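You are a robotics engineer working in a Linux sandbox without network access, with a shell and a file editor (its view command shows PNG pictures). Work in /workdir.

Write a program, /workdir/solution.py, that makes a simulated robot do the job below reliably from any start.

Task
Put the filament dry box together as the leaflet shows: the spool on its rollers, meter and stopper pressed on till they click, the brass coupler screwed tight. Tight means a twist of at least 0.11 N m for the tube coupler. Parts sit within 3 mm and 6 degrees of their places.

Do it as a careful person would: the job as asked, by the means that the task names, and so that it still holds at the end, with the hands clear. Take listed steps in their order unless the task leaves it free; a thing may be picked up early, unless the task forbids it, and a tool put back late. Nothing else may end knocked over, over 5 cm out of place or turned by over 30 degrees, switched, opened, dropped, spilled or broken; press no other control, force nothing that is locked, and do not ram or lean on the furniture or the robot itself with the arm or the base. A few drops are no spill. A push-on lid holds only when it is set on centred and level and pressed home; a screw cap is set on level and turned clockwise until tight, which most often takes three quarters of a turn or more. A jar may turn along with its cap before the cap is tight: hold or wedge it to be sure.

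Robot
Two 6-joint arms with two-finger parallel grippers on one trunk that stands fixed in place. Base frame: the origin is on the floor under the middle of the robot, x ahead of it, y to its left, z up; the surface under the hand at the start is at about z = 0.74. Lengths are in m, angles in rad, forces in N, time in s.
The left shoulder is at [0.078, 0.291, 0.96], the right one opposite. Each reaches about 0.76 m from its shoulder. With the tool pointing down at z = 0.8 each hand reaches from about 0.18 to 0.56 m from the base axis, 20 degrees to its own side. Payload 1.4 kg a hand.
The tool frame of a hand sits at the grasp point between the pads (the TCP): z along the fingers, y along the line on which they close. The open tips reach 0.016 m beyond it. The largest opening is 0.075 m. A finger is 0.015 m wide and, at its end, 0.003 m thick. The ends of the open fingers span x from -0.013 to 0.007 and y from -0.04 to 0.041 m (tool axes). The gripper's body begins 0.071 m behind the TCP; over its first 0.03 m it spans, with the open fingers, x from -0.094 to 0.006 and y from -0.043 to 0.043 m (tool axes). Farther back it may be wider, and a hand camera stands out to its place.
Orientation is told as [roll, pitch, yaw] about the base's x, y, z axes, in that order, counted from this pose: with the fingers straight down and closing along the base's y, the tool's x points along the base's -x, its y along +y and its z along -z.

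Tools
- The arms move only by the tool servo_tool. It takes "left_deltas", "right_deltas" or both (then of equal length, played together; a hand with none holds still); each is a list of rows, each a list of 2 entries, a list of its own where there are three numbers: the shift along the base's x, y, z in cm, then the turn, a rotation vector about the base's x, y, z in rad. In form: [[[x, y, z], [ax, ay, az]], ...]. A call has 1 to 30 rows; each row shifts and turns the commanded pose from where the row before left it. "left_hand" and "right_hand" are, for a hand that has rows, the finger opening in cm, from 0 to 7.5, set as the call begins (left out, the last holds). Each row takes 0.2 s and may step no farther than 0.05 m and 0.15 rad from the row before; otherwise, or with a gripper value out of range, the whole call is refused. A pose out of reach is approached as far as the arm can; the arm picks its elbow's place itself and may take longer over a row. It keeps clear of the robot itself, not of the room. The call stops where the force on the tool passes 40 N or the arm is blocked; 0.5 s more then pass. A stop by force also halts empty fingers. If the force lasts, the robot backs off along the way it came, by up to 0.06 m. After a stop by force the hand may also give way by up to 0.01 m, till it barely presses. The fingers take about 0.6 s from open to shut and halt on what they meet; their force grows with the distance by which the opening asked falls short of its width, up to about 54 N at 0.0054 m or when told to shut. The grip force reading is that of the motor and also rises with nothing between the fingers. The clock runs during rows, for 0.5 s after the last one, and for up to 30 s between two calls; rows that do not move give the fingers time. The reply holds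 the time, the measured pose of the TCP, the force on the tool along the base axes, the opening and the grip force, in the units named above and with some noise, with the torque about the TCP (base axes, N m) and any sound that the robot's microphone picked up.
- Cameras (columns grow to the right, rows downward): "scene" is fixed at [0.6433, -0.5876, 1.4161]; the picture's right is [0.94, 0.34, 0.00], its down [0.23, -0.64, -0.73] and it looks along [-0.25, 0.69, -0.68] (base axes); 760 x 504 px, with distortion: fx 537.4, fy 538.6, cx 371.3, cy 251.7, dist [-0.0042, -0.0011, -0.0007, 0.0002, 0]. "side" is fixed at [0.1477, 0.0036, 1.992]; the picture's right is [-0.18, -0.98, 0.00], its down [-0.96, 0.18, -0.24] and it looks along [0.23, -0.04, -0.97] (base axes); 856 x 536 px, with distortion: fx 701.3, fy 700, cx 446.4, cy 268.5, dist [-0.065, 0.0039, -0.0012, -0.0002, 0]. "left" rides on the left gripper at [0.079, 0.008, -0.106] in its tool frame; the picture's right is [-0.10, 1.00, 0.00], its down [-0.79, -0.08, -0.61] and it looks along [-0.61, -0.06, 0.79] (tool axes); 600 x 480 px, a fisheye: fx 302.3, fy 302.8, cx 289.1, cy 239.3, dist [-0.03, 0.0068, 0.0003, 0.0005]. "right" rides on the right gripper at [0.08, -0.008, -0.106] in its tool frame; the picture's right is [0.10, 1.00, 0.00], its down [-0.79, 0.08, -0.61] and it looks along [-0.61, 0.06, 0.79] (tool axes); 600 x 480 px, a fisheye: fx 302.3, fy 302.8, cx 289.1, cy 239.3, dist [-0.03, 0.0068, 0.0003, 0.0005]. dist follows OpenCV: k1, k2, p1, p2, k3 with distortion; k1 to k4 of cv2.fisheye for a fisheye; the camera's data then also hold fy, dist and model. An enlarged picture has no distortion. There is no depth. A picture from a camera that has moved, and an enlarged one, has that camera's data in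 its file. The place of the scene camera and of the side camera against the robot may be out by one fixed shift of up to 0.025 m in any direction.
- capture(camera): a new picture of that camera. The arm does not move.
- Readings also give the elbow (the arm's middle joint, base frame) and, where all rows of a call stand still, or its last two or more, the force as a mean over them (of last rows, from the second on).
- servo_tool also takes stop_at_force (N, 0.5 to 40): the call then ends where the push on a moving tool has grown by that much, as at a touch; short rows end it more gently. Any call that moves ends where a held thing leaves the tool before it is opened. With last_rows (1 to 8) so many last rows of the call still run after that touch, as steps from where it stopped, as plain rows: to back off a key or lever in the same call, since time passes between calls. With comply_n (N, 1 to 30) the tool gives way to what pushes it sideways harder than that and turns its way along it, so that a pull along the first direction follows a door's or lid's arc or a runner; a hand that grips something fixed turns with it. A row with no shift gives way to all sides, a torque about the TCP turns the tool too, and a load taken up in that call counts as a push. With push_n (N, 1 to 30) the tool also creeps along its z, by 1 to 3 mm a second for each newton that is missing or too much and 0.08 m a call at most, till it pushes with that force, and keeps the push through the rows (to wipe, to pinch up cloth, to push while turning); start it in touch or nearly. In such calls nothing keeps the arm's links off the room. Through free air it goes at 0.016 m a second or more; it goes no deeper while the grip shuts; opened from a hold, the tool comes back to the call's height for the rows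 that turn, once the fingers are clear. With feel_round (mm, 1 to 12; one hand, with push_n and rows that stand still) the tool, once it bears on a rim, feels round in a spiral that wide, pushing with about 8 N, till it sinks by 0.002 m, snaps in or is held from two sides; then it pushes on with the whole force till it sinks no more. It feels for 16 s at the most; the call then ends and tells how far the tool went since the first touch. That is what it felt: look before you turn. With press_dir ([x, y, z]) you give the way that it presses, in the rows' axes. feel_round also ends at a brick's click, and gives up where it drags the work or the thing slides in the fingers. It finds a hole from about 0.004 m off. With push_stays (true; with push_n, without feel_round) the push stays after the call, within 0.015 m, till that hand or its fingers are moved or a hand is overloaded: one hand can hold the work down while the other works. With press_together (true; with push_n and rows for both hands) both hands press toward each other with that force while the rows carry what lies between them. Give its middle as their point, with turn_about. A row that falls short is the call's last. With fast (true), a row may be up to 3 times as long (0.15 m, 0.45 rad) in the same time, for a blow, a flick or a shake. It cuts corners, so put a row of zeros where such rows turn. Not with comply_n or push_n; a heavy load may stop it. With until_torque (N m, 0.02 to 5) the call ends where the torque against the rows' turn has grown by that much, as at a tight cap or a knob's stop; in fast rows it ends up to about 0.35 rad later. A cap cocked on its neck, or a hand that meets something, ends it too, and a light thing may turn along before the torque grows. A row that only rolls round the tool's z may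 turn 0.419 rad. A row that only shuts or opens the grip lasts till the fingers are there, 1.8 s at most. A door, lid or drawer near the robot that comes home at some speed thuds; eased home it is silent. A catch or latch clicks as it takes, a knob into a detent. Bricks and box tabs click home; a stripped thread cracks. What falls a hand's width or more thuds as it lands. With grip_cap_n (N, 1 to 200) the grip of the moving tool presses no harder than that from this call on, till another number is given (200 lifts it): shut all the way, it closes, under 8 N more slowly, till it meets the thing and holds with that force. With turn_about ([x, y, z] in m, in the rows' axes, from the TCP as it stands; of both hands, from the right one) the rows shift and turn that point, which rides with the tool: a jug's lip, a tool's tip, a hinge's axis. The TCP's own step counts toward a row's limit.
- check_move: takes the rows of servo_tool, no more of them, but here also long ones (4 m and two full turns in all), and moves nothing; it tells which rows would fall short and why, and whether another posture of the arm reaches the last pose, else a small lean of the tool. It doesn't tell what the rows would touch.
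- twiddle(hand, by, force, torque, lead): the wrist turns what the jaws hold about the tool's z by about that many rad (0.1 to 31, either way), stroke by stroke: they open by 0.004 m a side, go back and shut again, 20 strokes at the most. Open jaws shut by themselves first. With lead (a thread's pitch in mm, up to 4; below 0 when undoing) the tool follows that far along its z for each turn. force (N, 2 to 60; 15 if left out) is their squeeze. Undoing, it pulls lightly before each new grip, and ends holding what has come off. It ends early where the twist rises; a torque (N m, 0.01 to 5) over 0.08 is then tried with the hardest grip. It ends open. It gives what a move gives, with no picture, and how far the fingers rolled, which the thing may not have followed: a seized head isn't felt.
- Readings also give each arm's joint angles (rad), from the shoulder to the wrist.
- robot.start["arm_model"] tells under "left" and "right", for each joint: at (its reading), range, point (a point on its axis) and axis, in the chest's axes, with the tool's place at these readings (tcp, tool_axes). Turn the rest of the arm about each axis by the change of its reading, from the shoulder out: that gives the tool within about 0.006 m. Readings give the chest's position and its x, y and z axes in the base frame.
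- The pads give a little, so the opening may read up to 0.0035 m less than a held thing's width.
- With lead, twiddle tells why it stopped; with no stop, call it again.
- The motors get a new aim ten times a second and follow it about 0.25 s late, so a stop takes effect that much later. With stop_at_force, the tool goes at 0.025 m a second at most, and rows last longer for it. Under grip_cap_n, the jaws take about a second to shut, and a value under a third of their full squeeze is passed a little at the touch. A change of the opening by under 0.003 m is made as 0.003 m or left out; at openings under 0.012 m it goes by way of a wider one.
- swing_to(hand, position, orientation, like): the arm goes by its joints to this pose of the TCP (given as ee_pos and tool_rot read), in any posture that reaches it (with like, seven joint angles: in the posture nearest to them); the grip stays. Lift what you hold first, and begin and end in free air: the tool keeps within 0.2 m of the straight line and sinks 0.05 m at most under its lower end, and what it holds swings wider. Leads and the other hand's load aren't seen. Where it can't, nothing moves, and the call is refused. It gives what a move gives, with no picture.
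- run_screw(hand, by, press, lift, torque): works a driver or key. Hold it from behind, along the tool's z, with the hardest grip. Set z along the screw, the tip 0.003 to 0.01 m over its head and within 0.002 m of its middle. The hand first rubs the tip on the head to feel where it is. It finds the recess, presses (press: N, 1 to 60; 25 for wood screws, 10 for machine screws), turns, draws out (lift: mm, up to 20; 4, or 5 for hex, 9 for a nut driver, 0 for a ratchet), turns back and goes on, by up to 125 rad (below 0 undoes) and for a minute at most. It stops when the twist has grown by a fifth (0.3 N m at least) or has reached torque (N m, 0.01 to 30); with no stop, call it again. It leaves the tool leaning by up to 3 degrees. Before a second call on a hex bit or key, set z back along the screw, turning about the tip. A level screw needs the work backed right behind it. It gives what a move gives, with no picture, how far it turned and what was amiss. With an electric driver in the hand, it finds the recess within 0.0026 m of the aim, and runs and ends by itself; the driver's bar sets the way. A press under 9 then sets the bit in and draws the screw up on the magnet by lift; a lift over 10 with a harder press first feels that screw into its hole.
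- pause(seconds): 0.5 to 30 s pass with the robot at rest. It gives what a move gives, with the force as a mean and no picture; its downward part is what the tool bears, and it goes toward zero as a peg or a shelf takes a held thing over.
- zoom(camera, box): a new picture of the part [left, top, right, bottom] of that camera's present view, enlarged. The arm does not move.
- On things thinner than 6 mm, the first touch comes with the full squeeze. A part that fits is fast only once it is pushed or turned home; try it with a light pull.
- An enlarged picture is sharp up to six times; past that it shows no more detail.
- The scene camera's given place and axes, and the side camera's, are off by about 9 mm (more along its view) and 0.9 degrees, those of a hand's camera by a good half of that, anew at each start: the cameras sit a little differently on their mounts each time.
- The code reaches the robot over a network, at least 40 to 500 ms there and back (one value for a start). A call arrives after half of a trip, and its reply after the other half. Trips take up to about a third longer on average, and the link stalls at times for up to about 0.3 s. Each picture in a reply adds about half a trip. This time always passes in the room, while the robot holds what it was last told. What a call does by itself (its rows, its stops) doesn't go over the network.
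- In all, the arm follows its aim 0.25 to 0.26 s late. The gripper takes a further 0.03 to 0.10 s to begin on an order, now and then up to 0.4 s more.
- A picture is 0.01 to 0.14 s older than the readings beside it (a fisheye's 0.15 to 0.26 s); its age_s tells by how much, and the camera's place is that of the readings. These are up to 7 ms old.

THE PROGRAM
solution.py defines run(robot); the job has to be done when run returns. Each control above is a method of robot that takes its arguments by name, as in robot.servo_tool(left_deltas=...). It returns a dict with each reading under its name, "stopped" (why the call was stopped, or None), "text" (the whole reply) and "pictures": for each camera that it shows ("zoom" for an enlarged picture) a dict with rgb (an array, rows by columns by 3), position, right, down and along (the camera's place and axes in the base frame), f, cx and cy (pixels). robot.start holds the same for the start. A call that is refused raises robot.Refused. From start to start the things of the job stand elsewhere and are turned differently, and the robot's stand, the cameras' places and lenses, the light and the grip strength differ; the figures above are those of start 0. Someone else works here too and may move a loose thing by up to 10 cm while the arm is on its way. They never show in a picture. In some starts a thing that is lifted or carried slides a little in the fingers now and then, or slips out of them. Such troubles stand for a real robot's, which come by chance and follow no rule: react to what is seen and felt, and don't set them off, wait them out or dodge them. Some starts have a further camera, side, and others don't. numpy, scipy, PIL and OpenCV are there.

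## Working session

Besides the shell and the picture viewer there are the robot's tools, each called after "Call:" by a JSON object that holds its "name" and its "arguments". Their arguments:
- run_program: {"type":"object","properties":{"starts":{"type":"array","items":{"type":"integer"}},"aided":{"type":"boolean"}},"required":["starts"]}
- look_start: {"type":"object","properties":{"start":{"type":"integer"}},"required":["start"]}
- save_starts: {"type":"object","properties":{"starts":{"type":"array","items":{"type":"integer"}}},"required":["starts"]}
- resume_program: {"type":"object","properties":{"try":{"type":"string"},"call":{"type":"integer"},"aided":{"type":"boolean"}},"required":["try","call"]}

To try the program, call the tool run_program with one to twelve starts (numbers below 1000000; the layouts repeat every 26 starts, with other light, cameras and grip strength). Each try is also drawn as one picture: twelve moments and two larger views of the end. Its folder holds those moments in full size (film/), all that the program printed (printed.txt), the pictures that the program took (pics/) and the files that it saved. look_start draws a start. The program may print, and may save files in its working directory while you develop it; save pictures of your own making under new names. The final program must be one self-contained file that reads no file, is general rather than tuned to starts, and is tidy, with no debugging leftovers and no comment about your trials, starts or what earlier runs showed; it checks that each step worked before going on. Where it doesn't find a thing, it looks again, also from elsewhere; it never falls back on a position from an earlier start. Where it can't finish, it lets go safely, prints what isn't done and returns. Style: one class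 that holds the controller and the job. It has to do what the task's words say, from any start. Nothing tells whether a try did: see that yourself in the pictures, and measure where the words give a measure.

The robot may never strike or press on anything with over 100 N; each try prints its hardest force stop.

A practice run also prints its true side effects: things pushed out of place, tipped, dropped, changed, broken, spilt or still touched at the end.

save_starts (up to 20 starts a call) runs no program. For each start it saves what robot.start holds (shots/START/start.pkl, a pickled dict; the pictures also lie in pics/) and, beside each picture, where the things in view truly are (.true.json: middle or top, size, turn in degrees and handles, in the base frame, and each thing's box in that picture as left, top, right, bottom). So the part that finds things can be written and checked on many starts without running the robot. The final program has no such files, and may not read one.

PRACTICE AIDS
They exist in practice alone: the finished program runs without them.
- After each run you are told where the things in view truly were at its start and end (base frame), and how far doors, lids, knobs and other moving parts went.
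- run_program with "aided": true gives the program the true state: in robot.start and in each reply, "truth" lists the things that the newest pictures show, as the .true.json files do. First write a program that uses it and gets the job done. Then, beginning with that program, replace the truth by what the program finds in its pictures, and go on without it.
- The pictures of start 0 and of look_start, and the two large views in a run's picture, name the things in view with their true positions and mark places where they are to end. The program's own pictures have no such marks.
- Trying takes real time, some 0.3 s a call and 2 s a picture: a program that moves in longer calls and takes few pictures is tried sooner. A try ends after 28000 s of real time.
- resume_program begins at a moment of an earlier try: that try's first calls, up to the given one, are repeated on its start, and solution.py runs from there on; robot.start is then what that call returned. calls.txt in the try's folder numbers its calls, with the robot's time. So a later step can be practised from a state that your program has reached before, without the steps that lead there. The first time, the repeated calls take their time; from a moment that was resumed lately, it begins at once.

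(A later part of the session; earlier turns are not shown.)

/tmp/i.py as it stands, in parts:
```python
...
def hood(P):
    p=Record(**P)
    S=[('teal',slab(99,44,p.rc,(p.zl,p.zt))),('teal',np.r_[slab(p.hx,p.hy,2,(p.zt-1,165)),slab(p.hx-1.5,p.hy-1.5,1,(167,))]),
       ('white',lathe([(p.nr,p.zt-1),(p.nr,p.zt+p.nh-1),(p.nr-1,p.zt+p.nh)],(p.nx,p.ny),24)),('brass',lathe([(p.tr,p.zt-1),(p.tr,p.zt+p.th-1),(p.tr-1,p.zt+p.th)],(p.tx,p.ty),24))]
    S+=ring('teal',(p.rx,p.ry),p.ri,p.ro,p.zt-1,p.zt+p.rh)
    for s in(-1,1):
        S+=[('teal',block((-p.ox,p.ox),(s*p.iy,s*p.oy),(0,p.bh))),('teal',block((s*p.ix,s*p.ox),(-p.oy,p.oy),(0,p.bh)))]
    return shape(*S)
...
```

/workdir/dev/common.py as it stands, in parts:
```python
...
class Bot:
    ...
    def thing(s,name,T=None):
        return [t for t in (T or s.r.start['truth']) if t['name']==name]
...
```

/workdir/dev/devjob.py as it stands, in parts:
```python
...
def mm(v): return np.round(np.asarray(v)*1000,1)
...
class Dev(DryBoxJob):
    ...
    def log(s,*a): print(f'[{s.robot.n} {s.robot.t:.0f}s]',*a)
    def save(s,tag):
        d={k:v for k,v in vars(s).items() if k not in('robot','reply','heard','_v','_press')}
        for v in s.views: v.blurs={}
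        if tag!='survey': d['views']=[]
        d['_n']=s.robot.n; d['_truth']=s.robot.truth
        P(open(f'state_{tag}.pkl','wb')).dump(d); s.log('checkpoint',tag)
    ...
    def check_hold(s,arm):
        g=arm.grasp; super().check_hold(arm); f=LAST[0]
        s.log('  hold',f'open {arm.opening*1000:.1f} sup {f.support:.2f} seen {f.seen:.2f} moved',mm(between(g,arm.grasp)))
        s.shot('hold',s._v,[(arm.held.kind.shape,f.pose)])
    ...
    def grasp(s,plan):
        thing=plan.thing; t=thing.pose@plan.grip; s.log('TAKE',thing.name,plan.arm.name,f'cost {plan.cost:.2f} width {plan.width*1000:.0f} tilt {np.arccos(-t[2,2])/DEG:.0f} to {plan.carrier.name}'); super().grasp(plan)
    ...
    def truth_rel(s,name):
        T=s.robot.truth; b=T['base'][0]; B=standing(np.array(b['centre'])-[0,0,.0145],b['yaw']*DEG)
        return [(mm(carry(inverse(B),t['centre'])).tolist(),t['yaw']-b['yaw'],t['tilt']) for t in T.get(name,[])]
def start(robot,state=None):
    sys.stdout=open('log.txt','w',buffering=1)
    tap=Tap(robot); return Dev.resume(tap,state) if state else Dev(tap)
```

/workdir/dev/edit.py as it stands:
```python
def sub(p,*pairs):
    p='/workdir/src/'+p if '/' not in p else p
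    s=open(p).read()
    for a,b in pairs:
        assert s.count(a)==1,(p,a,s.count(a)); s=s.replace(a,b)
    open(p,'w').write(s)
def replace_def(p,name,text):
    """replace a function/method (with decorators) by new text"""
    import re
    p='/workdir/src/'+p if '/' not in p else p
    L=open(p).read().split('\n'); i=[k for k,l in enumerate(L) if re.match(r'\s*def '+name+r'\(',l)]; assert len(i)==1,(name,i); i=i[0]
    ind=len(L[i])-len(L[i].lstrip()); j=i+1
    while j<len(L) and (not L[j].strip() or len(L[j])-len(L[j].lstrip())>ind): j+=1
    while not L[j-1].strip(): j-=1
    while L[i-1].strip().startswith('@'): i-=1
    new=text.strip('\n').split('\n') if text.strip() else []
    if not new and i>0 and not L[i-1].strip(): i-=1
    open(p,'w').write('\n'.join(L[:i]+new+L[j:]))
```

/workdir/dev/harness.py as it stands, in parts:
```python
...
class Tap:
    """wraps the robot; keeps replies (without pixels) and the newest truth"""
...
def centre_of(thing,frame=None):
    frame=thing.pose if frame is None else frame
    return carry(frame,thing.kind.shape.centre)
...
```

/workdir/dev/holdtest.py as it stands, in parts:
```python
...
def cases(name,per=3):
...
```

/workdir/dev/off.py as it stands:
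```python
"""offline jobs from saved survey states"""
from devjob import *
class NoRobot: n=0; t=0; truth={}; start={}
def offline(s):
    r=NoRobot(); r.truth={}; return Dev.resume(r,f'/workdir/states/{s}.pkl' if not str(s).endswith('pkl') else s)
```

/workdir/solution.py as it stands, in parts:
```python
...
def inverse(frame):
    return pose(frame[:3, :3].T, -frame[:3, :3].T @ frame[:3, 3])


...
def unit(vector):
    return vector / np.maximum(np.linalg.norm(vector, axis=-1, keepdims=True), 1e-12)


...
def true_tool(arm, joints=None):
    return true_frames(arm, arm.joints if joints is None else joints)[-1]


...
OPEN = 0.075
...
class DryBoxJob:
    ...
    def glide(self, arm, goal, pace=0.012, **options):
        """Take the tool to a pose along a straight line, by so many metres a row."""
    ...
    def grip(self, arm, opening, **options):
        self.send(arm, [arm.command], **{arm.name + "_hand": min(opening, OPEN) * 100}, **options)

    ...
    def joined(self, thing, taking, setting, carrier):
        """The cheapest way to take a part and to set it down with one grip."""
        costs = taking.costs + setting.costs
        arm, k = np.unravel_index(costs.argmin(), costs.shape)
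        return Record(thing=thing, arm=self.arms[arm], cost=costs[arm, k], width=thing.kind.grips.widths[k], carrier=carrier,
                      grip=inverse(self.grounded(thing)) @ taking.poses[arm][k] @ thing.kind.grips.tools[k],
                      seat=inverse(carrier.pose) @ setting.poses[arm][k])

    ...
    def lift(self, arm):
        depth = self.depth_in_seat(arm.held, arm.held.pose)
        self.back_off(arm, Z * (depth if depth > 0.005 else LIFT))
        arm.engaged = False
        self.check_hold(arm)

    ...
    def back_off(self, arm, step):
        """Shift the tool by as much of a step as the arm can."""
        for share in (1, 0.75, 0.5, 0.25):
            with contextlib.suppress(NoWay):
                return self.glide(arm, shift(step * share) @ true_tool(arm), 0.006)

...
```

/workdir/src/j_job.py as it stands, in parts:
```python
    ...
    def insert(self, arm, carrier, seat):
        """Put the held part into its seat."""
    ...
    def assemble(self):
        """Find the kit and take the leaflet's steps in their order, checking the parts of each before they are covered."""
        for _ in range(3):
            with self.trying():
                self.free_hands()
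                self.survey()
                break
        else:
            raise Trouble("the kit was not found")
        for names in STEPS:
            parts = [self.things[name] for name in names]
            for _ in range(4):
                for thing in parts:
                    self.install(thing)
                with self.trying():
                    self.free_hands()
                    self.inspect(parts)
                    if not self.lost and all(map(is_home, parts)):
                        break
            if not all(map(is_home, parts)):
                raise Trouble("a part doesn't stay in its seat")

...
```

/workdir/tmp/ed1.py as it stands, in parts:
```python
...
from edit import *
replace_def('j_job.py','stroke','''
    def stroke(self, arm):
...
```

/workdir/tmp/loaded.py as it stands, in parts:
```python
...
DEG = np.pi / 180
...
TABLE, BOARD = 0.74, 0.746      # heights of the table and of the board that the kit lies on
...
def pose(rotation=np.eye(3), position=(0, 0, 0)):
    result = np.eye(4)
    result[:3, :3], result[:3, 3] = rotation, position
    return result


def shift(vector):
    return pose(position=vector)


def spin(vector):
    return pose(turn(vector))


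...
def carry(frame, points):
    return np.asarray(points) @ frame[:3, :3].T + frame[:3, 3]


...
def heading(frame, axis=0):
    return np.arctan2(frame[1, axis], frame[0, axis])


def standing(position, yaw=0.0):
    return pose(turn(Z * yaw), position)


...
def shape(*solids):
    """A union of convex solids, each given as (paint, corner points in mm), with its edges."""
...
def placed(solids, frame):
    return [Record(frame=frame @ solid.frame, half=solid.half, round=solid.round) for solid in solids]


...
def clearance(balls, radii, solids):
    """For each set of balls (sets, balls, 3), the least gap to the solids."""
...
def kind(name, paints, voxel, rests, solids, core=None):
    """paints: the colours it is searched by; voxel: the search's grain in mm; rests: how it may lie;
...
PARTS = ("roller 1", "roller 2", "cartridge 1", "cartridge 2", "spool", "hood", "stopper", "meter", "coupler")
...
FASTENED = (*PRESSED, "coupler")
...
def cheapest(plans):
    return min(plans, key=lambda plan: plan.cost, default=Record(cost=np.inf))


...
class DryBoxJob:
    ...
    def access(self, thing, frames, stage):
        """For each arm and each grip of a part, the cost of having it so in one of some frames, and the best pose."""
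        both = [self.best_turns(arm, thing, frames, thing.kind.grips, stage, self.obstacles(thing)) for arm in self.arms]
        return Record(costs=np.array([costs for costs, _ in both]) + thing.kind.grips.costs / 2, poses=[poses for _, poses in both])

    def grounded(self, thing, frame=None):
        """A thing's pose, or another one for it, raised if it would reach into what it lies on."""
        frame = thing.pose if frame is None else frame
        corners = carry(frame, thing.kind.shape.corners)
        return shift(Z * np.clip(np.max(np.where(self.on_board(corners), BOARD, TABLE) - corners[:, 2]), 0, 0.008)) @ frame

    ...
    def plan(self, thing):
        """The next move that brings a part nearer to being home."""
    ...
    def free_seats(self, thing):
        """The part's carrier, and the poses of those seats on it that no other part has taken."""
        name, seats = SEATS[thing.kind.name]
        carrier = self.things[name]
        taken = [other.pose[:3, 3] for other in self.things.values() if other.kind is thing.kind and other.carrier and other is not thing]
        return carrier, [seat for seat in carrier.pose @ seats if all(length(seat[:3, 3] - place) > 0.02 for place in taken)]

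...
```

View /workdir/runs/038_start106/film.png

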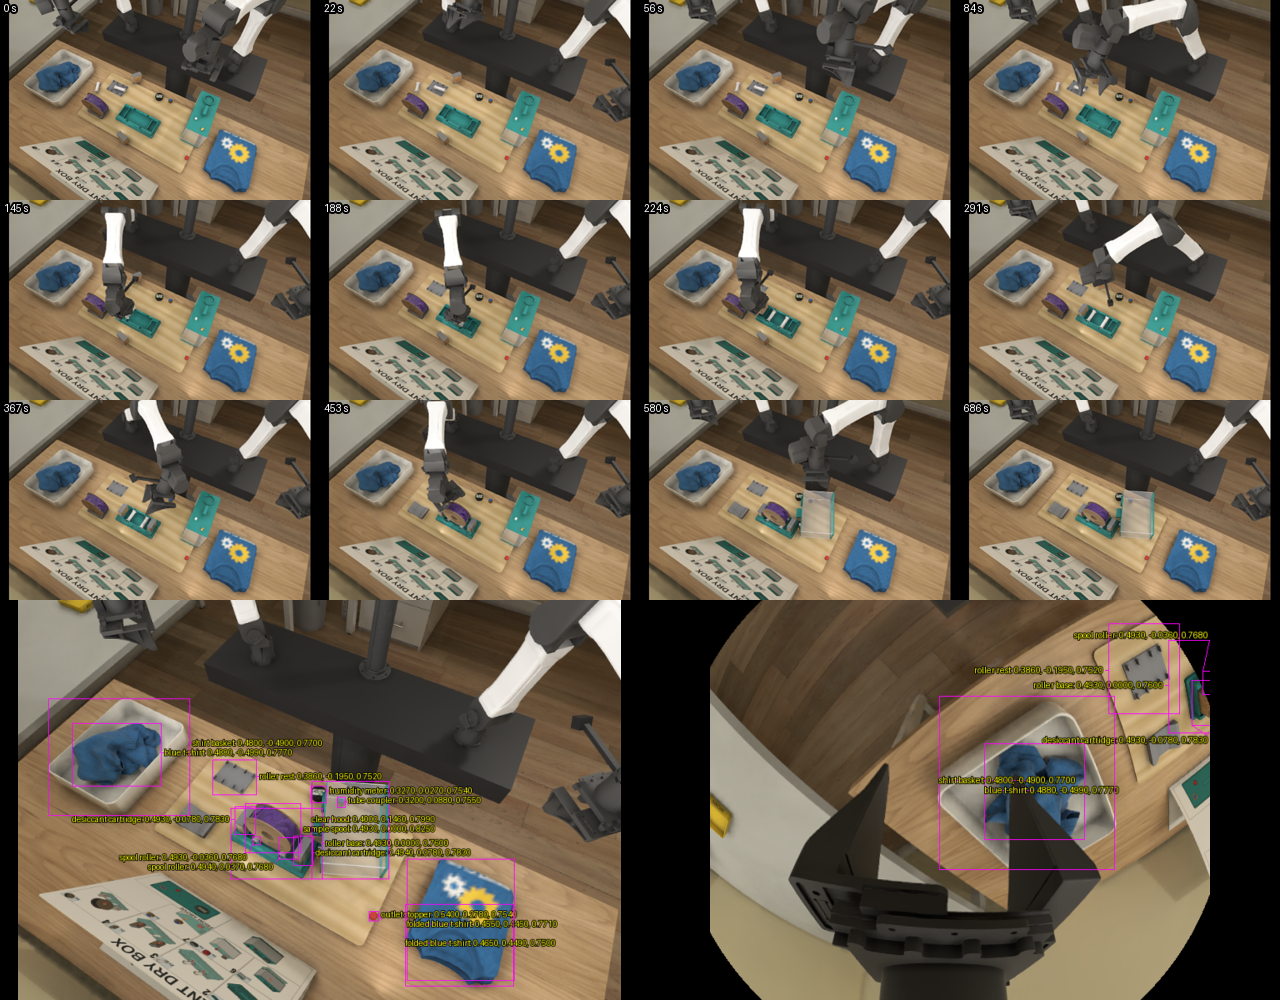

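```bash
cd /workdir; cat > tmp/t_cov.py <<'EOF'
import sys; sys.path[:0]=['/workdir/dev','/workdir/tmp']
from off import *
def setup(n):
    job=offline(n); job.lost=[]
    for _ in range(3):
        job.things['hood'].carrier=None
    for name in PARTS[:5]:
        t=job.things[name]; c,s=job.free_seats(t); t.pose=s[0]; t.carrier=c
    return job
def next_move(job,hood):
    job.fetching=lambda: cheapest([])
    try: p=job.plan(hood); return f'{p.thing.name} {p.arm.name} {p.cost:.1f} {p.carrier.name} w{p.width*1000:.0f}'
    except Trouble: job.lost=[]; return 'NONE'
if __name__=='__main__':
  rng=np.random.default_rng(int(sys.argv[1])); res=[]; cases=[]
  for n in range(int(sys.argv[1]),25,2):
    job=setup(n); hood=job.things['hood']
    P0=hood.pose; B0=job.things['base'].pose
    big=[s for t in job.things.values() if t.name not in('hood',*FASTENED) for s in placed(t.kind.solids,t.pose)]+[placed(job.board.kind.solids,job.board.pose)[-1]]
    B=hood.kind.balls; free=lambda F: clearance(carry(F,B[:,:3])[None],B[:,3],big)[0]>0
    for sg in (1,-1):
      for _ in range(400):
        u=rng.uniform(0,.2); c=P0[:3,3]*(1-u)+B0[:3,3]*u; c[2]=BOARD
        S=standing(c+np.r_[rng.normal(size=2)*.04,0],heading(P0)+rng.normal()*.35)
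        Fs=[S@shift(-Y*sg*.044)@spin(X*sg*a*DEG)@shift(Y*sg*.044) for a in range(0,91,3)]
        k=np.argmin([free(F) for F in Fs]+[False])-1
        if k<16: continue
        F=hood.pose=Fs[k]; t0=time.time(); tk=job.access(hood,[job.grounded(hood)],'take').costs.min()
        r=next_move(job,hood); cases.append((n,F,r))
        print(n,mm(centre_of(hood)[:2]-B0[:2,3]).round(),'z',F[:3,2].round(1),f'take {tk:.1f}',r,f'{time.time()-t0:.0f}s',flush=True); res.append((np.isfinite(tk),r!='NONE')); break
  print(np.mean(res,0),len(res)); pickle.dump(cases,open(f'tmp/cases{sys.argv[1]}.pkl','wb'))
EOF
export OMP_NUM_THREADS=1; (timeout 560 python3 tmp/t_cov.py 0 > tmp/c0.txt 2>&1 &) ; timeout 560 python3 tmp/t_cov.py 1 > tmp/c1.txt 2>&1; sleep 15; cat tmp/c0.txt tmp/c1.txt
```

```text
0 [ 35. 150.] z [ 0.2 -0.7  0.7] take 1.0 hood right 6.7 board w14 3s
0 [-55. 270.] z [-0.   1.   0.3] take 0.2 hood left 1.0 base w44 0s
2 [-66. 141.] z [ 0.4 -0.8  0.5] take 0.5 hood left 5.9 base w44 3s
2 [-68. 302.] z [-0.1  0.7  0.7] take 0.0 hood left 0.6 base w44 0s
4 [ 76. 154.] z [ 0.2 -0.8  0.6] take 1.2 hood right 8.9 board w14 3s
4 [ 72. 291.] z [0.3 0.7 0.6] take 1.0 hood left 7.1 base w14 3s
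6 [-82. 274.] z [0.4 0.6 0.7] take 0.0 hood left 2.8 board w44 3s
6 [-27. 140.] z [-0.2 -0.7  0.7] take 0.0 hood right 3.0 board w44 3s
8 [-19. 265.] z [-0.5  0.7  0.5] take 0.1 hood left 1.5 base w44 0s
8 [-22. 132.] z [ 0.3 -0.7  0.6] take 0.0 hood right 0.4 base w44 0s
10 [-56. 141.] z [-0.2 -0.7  0.7] take 0.0 hood right 3.1 board w44 3s
10 [-46. 296.] z [-0.3  0.7  0.6] take 0.0 hood left 3.0 board w44 3s
12 [145.  77.] z [ 0.3 -0.9  0. ] take inf NONE 1s
12 [ 59. 314.] z [-0.1  0.8  0.5] take 0.0 hood left 3.2 board w44 3s
14 [ 38. 105.] z [ 0.2 -0.9  0.5] take inf NONE 1s
14 [-14. 277.] z [0.3 0.8 0.6] take 0.0 hood left 0.6 base w44 0s
16 [ 32. 130.] z [ 0.  -0.7  0.7] take 0.6 hood right 0.8 base w44 0s
16 [  9. 298.] z [0.  0.9 0.4] take 0.1 hood left 3.2 board w44 3s
18 [23. 93.] z [-0.  -0.8  0.6] take 0.7 hood left 1.6 base w44 0s
18 [-25. 239.] z [0.1 0.7 0.7] take 0.0 hood left 0.5 base w44 0s
20 [ 24. 146.] z [ 0.3 -0.8  0.6] take 1.0 hood right 6.9 board w14 3s
20 [ 68. 283.] z [0.  1.  0.3] take 0.3 hood left 3.6 board w44 3s
22 [-24. 122.] z [ 0.3 -0.8  0.5] take 0.1 hood right 1.0 base w44 0s
22 [-144.  217.] z [-0.7  0.5  0.6] take 0.0 hood left 4.6 board w44 3s
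24 [ 34. 320.] z [-0.   0.8  0.6] take 0.1 hood left 3.2 board w44 3s
24 [ 62. 129.] z [-0.4 -0.7  0.6] take 0.4 hood right 3.8 board w44 3s
[0.9 0.9] 26
1 [ 26. 146.] z [ 0.2 -0.7  0.7] take 0.6 hood left 3.9 base w44 3s
1 [-50. 289.] z [0.  0.9 0.4] take 0.1 hood left 0.7 base w44 0s
3 [ 6. 98.] z [ 0.1 -0.9  0.5] take inf NONE 1s
3 [-44. 232.] z [-0.1  0.9  0.4] take 0.1 hood left 0.8 base w44 0s
5 [-69.  97.] z [ 0.1 -1.   0.2] take 2.1 NONE 24s
5 [-98. 212.] z [-0.6  0.7  0.3] take 0.1 hood left 0.8 base w44 0s
7 [ 56. 280.] z [0.3 0.8 0.4] take 1.0 hood left 10.7 base w44 3s
7 [-33. 136.] z [-0.1 -0.7  0.7] take 0.0 hood left 5.4 board w44 3s
9 [-19. 136.] z [-0.1 -0.8  0.6] take 2.3 hood left 9.1 board w14 3s
9 [-79. 258.] z [0.1 0.8 0.6] take 0.0 hood left 6.7 board w44 3s
11 [-32. 139.] z [-0.1 -0.8  0.6] take 0.5 hood left 4.4 base w44 3s
11 [-56. 298.] z [0.2 0.9 0.4] take 0.5 hood left 8.1 board w44 3s
13 [ -2. 131.] z [-0.1 -0.8  0.6] take 0.0 hood left 0.4 base w44 0s
13 [ 25. 267.] z [0.2 0.9 0.4] take 0.5 hood left 3.7 base w44 3s
15 [ 40. 158.] z [ 0.3 -0.7  0.6] take 0.6 hood left 4.3 base w44 3s
15 [ 61. 288.] z [0.1 0.9 0.4] take 0.1 hood left 1.5 base w44 0s
17 [ 17. 146.] z [ 0.2 -0.8  0.6] take 0.0 hood right 0.5 base w44 0s
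17 [  8. 281.] z [0.1 0.9 0.3] take 0.1 hood left 3.0 board w44 3s
19 [104. 114.] z [ 0.3 -0.8  0.6] take 0.9 hood right 7.1 board w14 3s
19 [ 80. 246.] z [0.3 0.8 0.5] take 0.2 hood left 1.1 base w44 0s
21 [ 56. 152.] z [ 0.2 -0.7  0.7] take 0.9 hood right 5.5 base w14 3s
21 [ 10. 282.] z [0.1 0.9 0.3] take 0.1 hood left 3.6 board w44 3s
23 [ 59. 282.] z [-0.   1.   0.3] take 0.1 hood left 0.8 base w44 0s
23 [ 46. 146.] z [ 0.2 -0.8  0.6] take 0.4 hood right 1.2 base w44 0s
[1.  0.9] 24
```

```bash
cd /workdir; cat > tmp/t106.py <<'EOF'
import sys; sys.path[:0]=['/workdir/dev','/workdir/tmp']
from t_cov import *
job=setup(2); hood=job.things['hood']
for yaw in(-25,-10,5,20):
  for flip in(0,):
    R=spin(Z*yaw*DEG)@spin(X*84*DEG)
    hood.pose=shift(np.array([.4,.146,.799])-carry(R,hood.kind.shape.centre))@R
    t0=time.time(); print(yaw,hood.pose[:3,2].round(2),job.access(hood,[job.grounded(hood)],'take').costs.min(1),next_move(job,hood),round(time.time()-t0))
EOF
OMP_NUM_THREADS=1 python3 tmp/t106.py
```

```text
-25 [-0.4 -0.9  0.1] [0.4 0.4] hood left 1.1 base w44 0
-10 [-0.2 -1.   0.1] [0.5 0.4] hood left 4.3 base w44 3
5 [ 0.1 -1.   0.1] [1.9 0.8] hood right 9.2 board w44 26
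20 [ 0.3 -0.9  0.1] [2.5 inf] NONE 17
```

View /workdir/runs/038_start110/film.png

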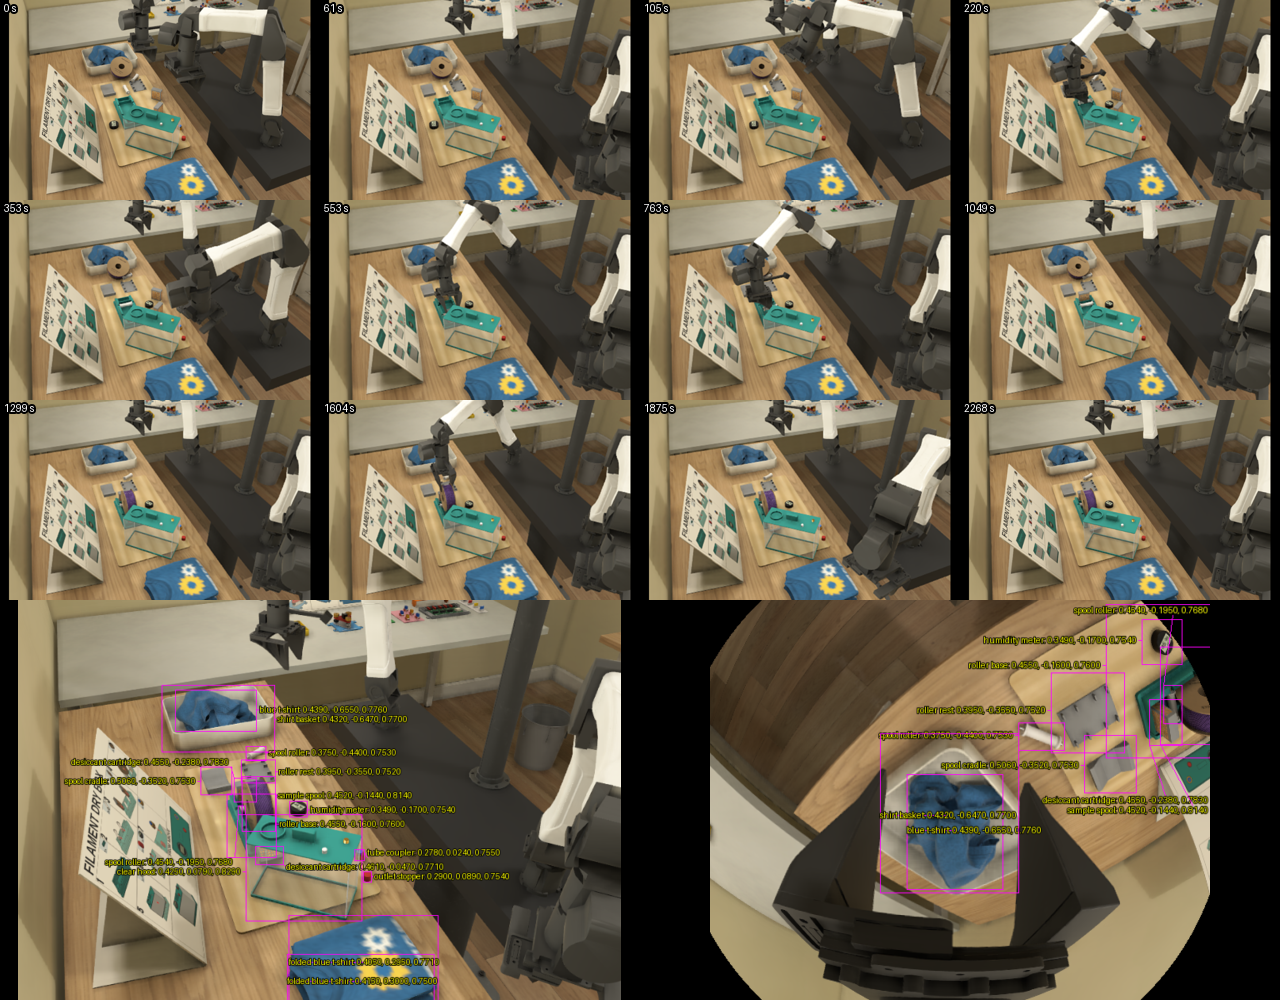

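```bash
cd /workdir; cat > tmp/e2.py <<'EOF'
import sys; sys.path.insert(0,'/workdir/dev')
from edit import *
sub('j_job.py',('''                    if not self.lost and all(map(is_home, parts)):
                        break
            if not all(map(is_home, parts)):
                raise''','''                    if not self.lost and all(map(is_home, parts)):
                        break
            else:
                raise'''))
EOF
python3 tmp/e2.py; cat bak/sol_dev.py; cat > bak/sol_topple2.py <<'EOF'
import sys; sys.path.insert(0,'/workdir/dev')
from devjob import *
class T(Dev):
    toppled=False
    def topple(s):
        hood=s.things['hood']; s.toppled=True
        want=1 if int(s.robot.start['pictures']['left']['rgb'].sum())%3 else -1
        taking=s.access(hood,[s.grounded(hood)],'take'); out=[]
        for sg in(1,-1):
            F=shift(Z*0.06)@hood.pose@shift(Z*.153)@spin(harness.X*sg*35*DEG)@shift(-Z*.153)
            p=s.joined(hood,taking,s.access(hood,[F],'take'),s.board); p.F=F
            toward=F[:3,2]@unit(s.things['base'].pose[:3,3]-hood.pose[:3,3]); p.cost-=5*toward*want; p.toward=toward; out.append(p)
        p=cheapest(out)
        if not np.isfinite(p.cost): return s.log('NO TOPPLE')
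        s.grasp(p); arm=p.arm; s.lift(arm); s.glide(arm,shift(Z*.04)@true_tool(arm))
        with contextlib.suppress(Trouble): s.glide(arm,p.F@inverse(arm.grasp))
        s.check_hold(arm)
        arm.held=None; arm.load=0; s.grip(arm,OPEN); s.back_off(arm,Z*.04); s.robot.pause(seconds=1); s.lost.append(hood); s.log('DROPPED',p.toward); s.save('drop')
    def advance(s,thing):
        if thing.name=='hood' and not s.toppled: return s.topple()
        if thing.name=='hood': s.save('hood%d'%s.robot.n)
        if thing.name in FASTENED: raise KeyboardInterrupt
        return super().advance(thing)
def run(robot):
    sys.stdout=open('log.txt','w',buffering=1)
    job=T(Tap(robot))
    try: job.run()
    except KeyboardInterrupt: print('HOOD DONE',job.truth_rel('hood'),job.truth_rel('spool'))
    except Exception: traceback.print_exc(file=sys.stdout)
    finally: job.robot.save(); job.save('end'); print('CPU',time.process_time())
EOF
cp bak/sol_topple2.py solution.py; mkdir -p bak/src_039; cp src/* bak/src_039/
```

```text
import sys; sys.path.insert(0,'/workdir/dev')
from devjob import *
class X(Dev):
    def survey(s):
        super().survey(); s.save("survey")
    @contextlib.contextmanager
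    def trying(s):
        with super().trying():
            try: yield
            except ValueError: traceback.print_exc(file=sys.stdout); raise
def run(robot):
    sys.stdout=open('log.txt','w',buffering=1)
    job=X(Tap(robot))
    try: job.run()
    except Exception: traceback.print_exc(file=sys.stdout)
    finally: job.robot.save(); job.save('end'); print('CPU',time.process_time(),'RSS',__import__('resource').getrusage(0).ru_maxrss//1024)
```

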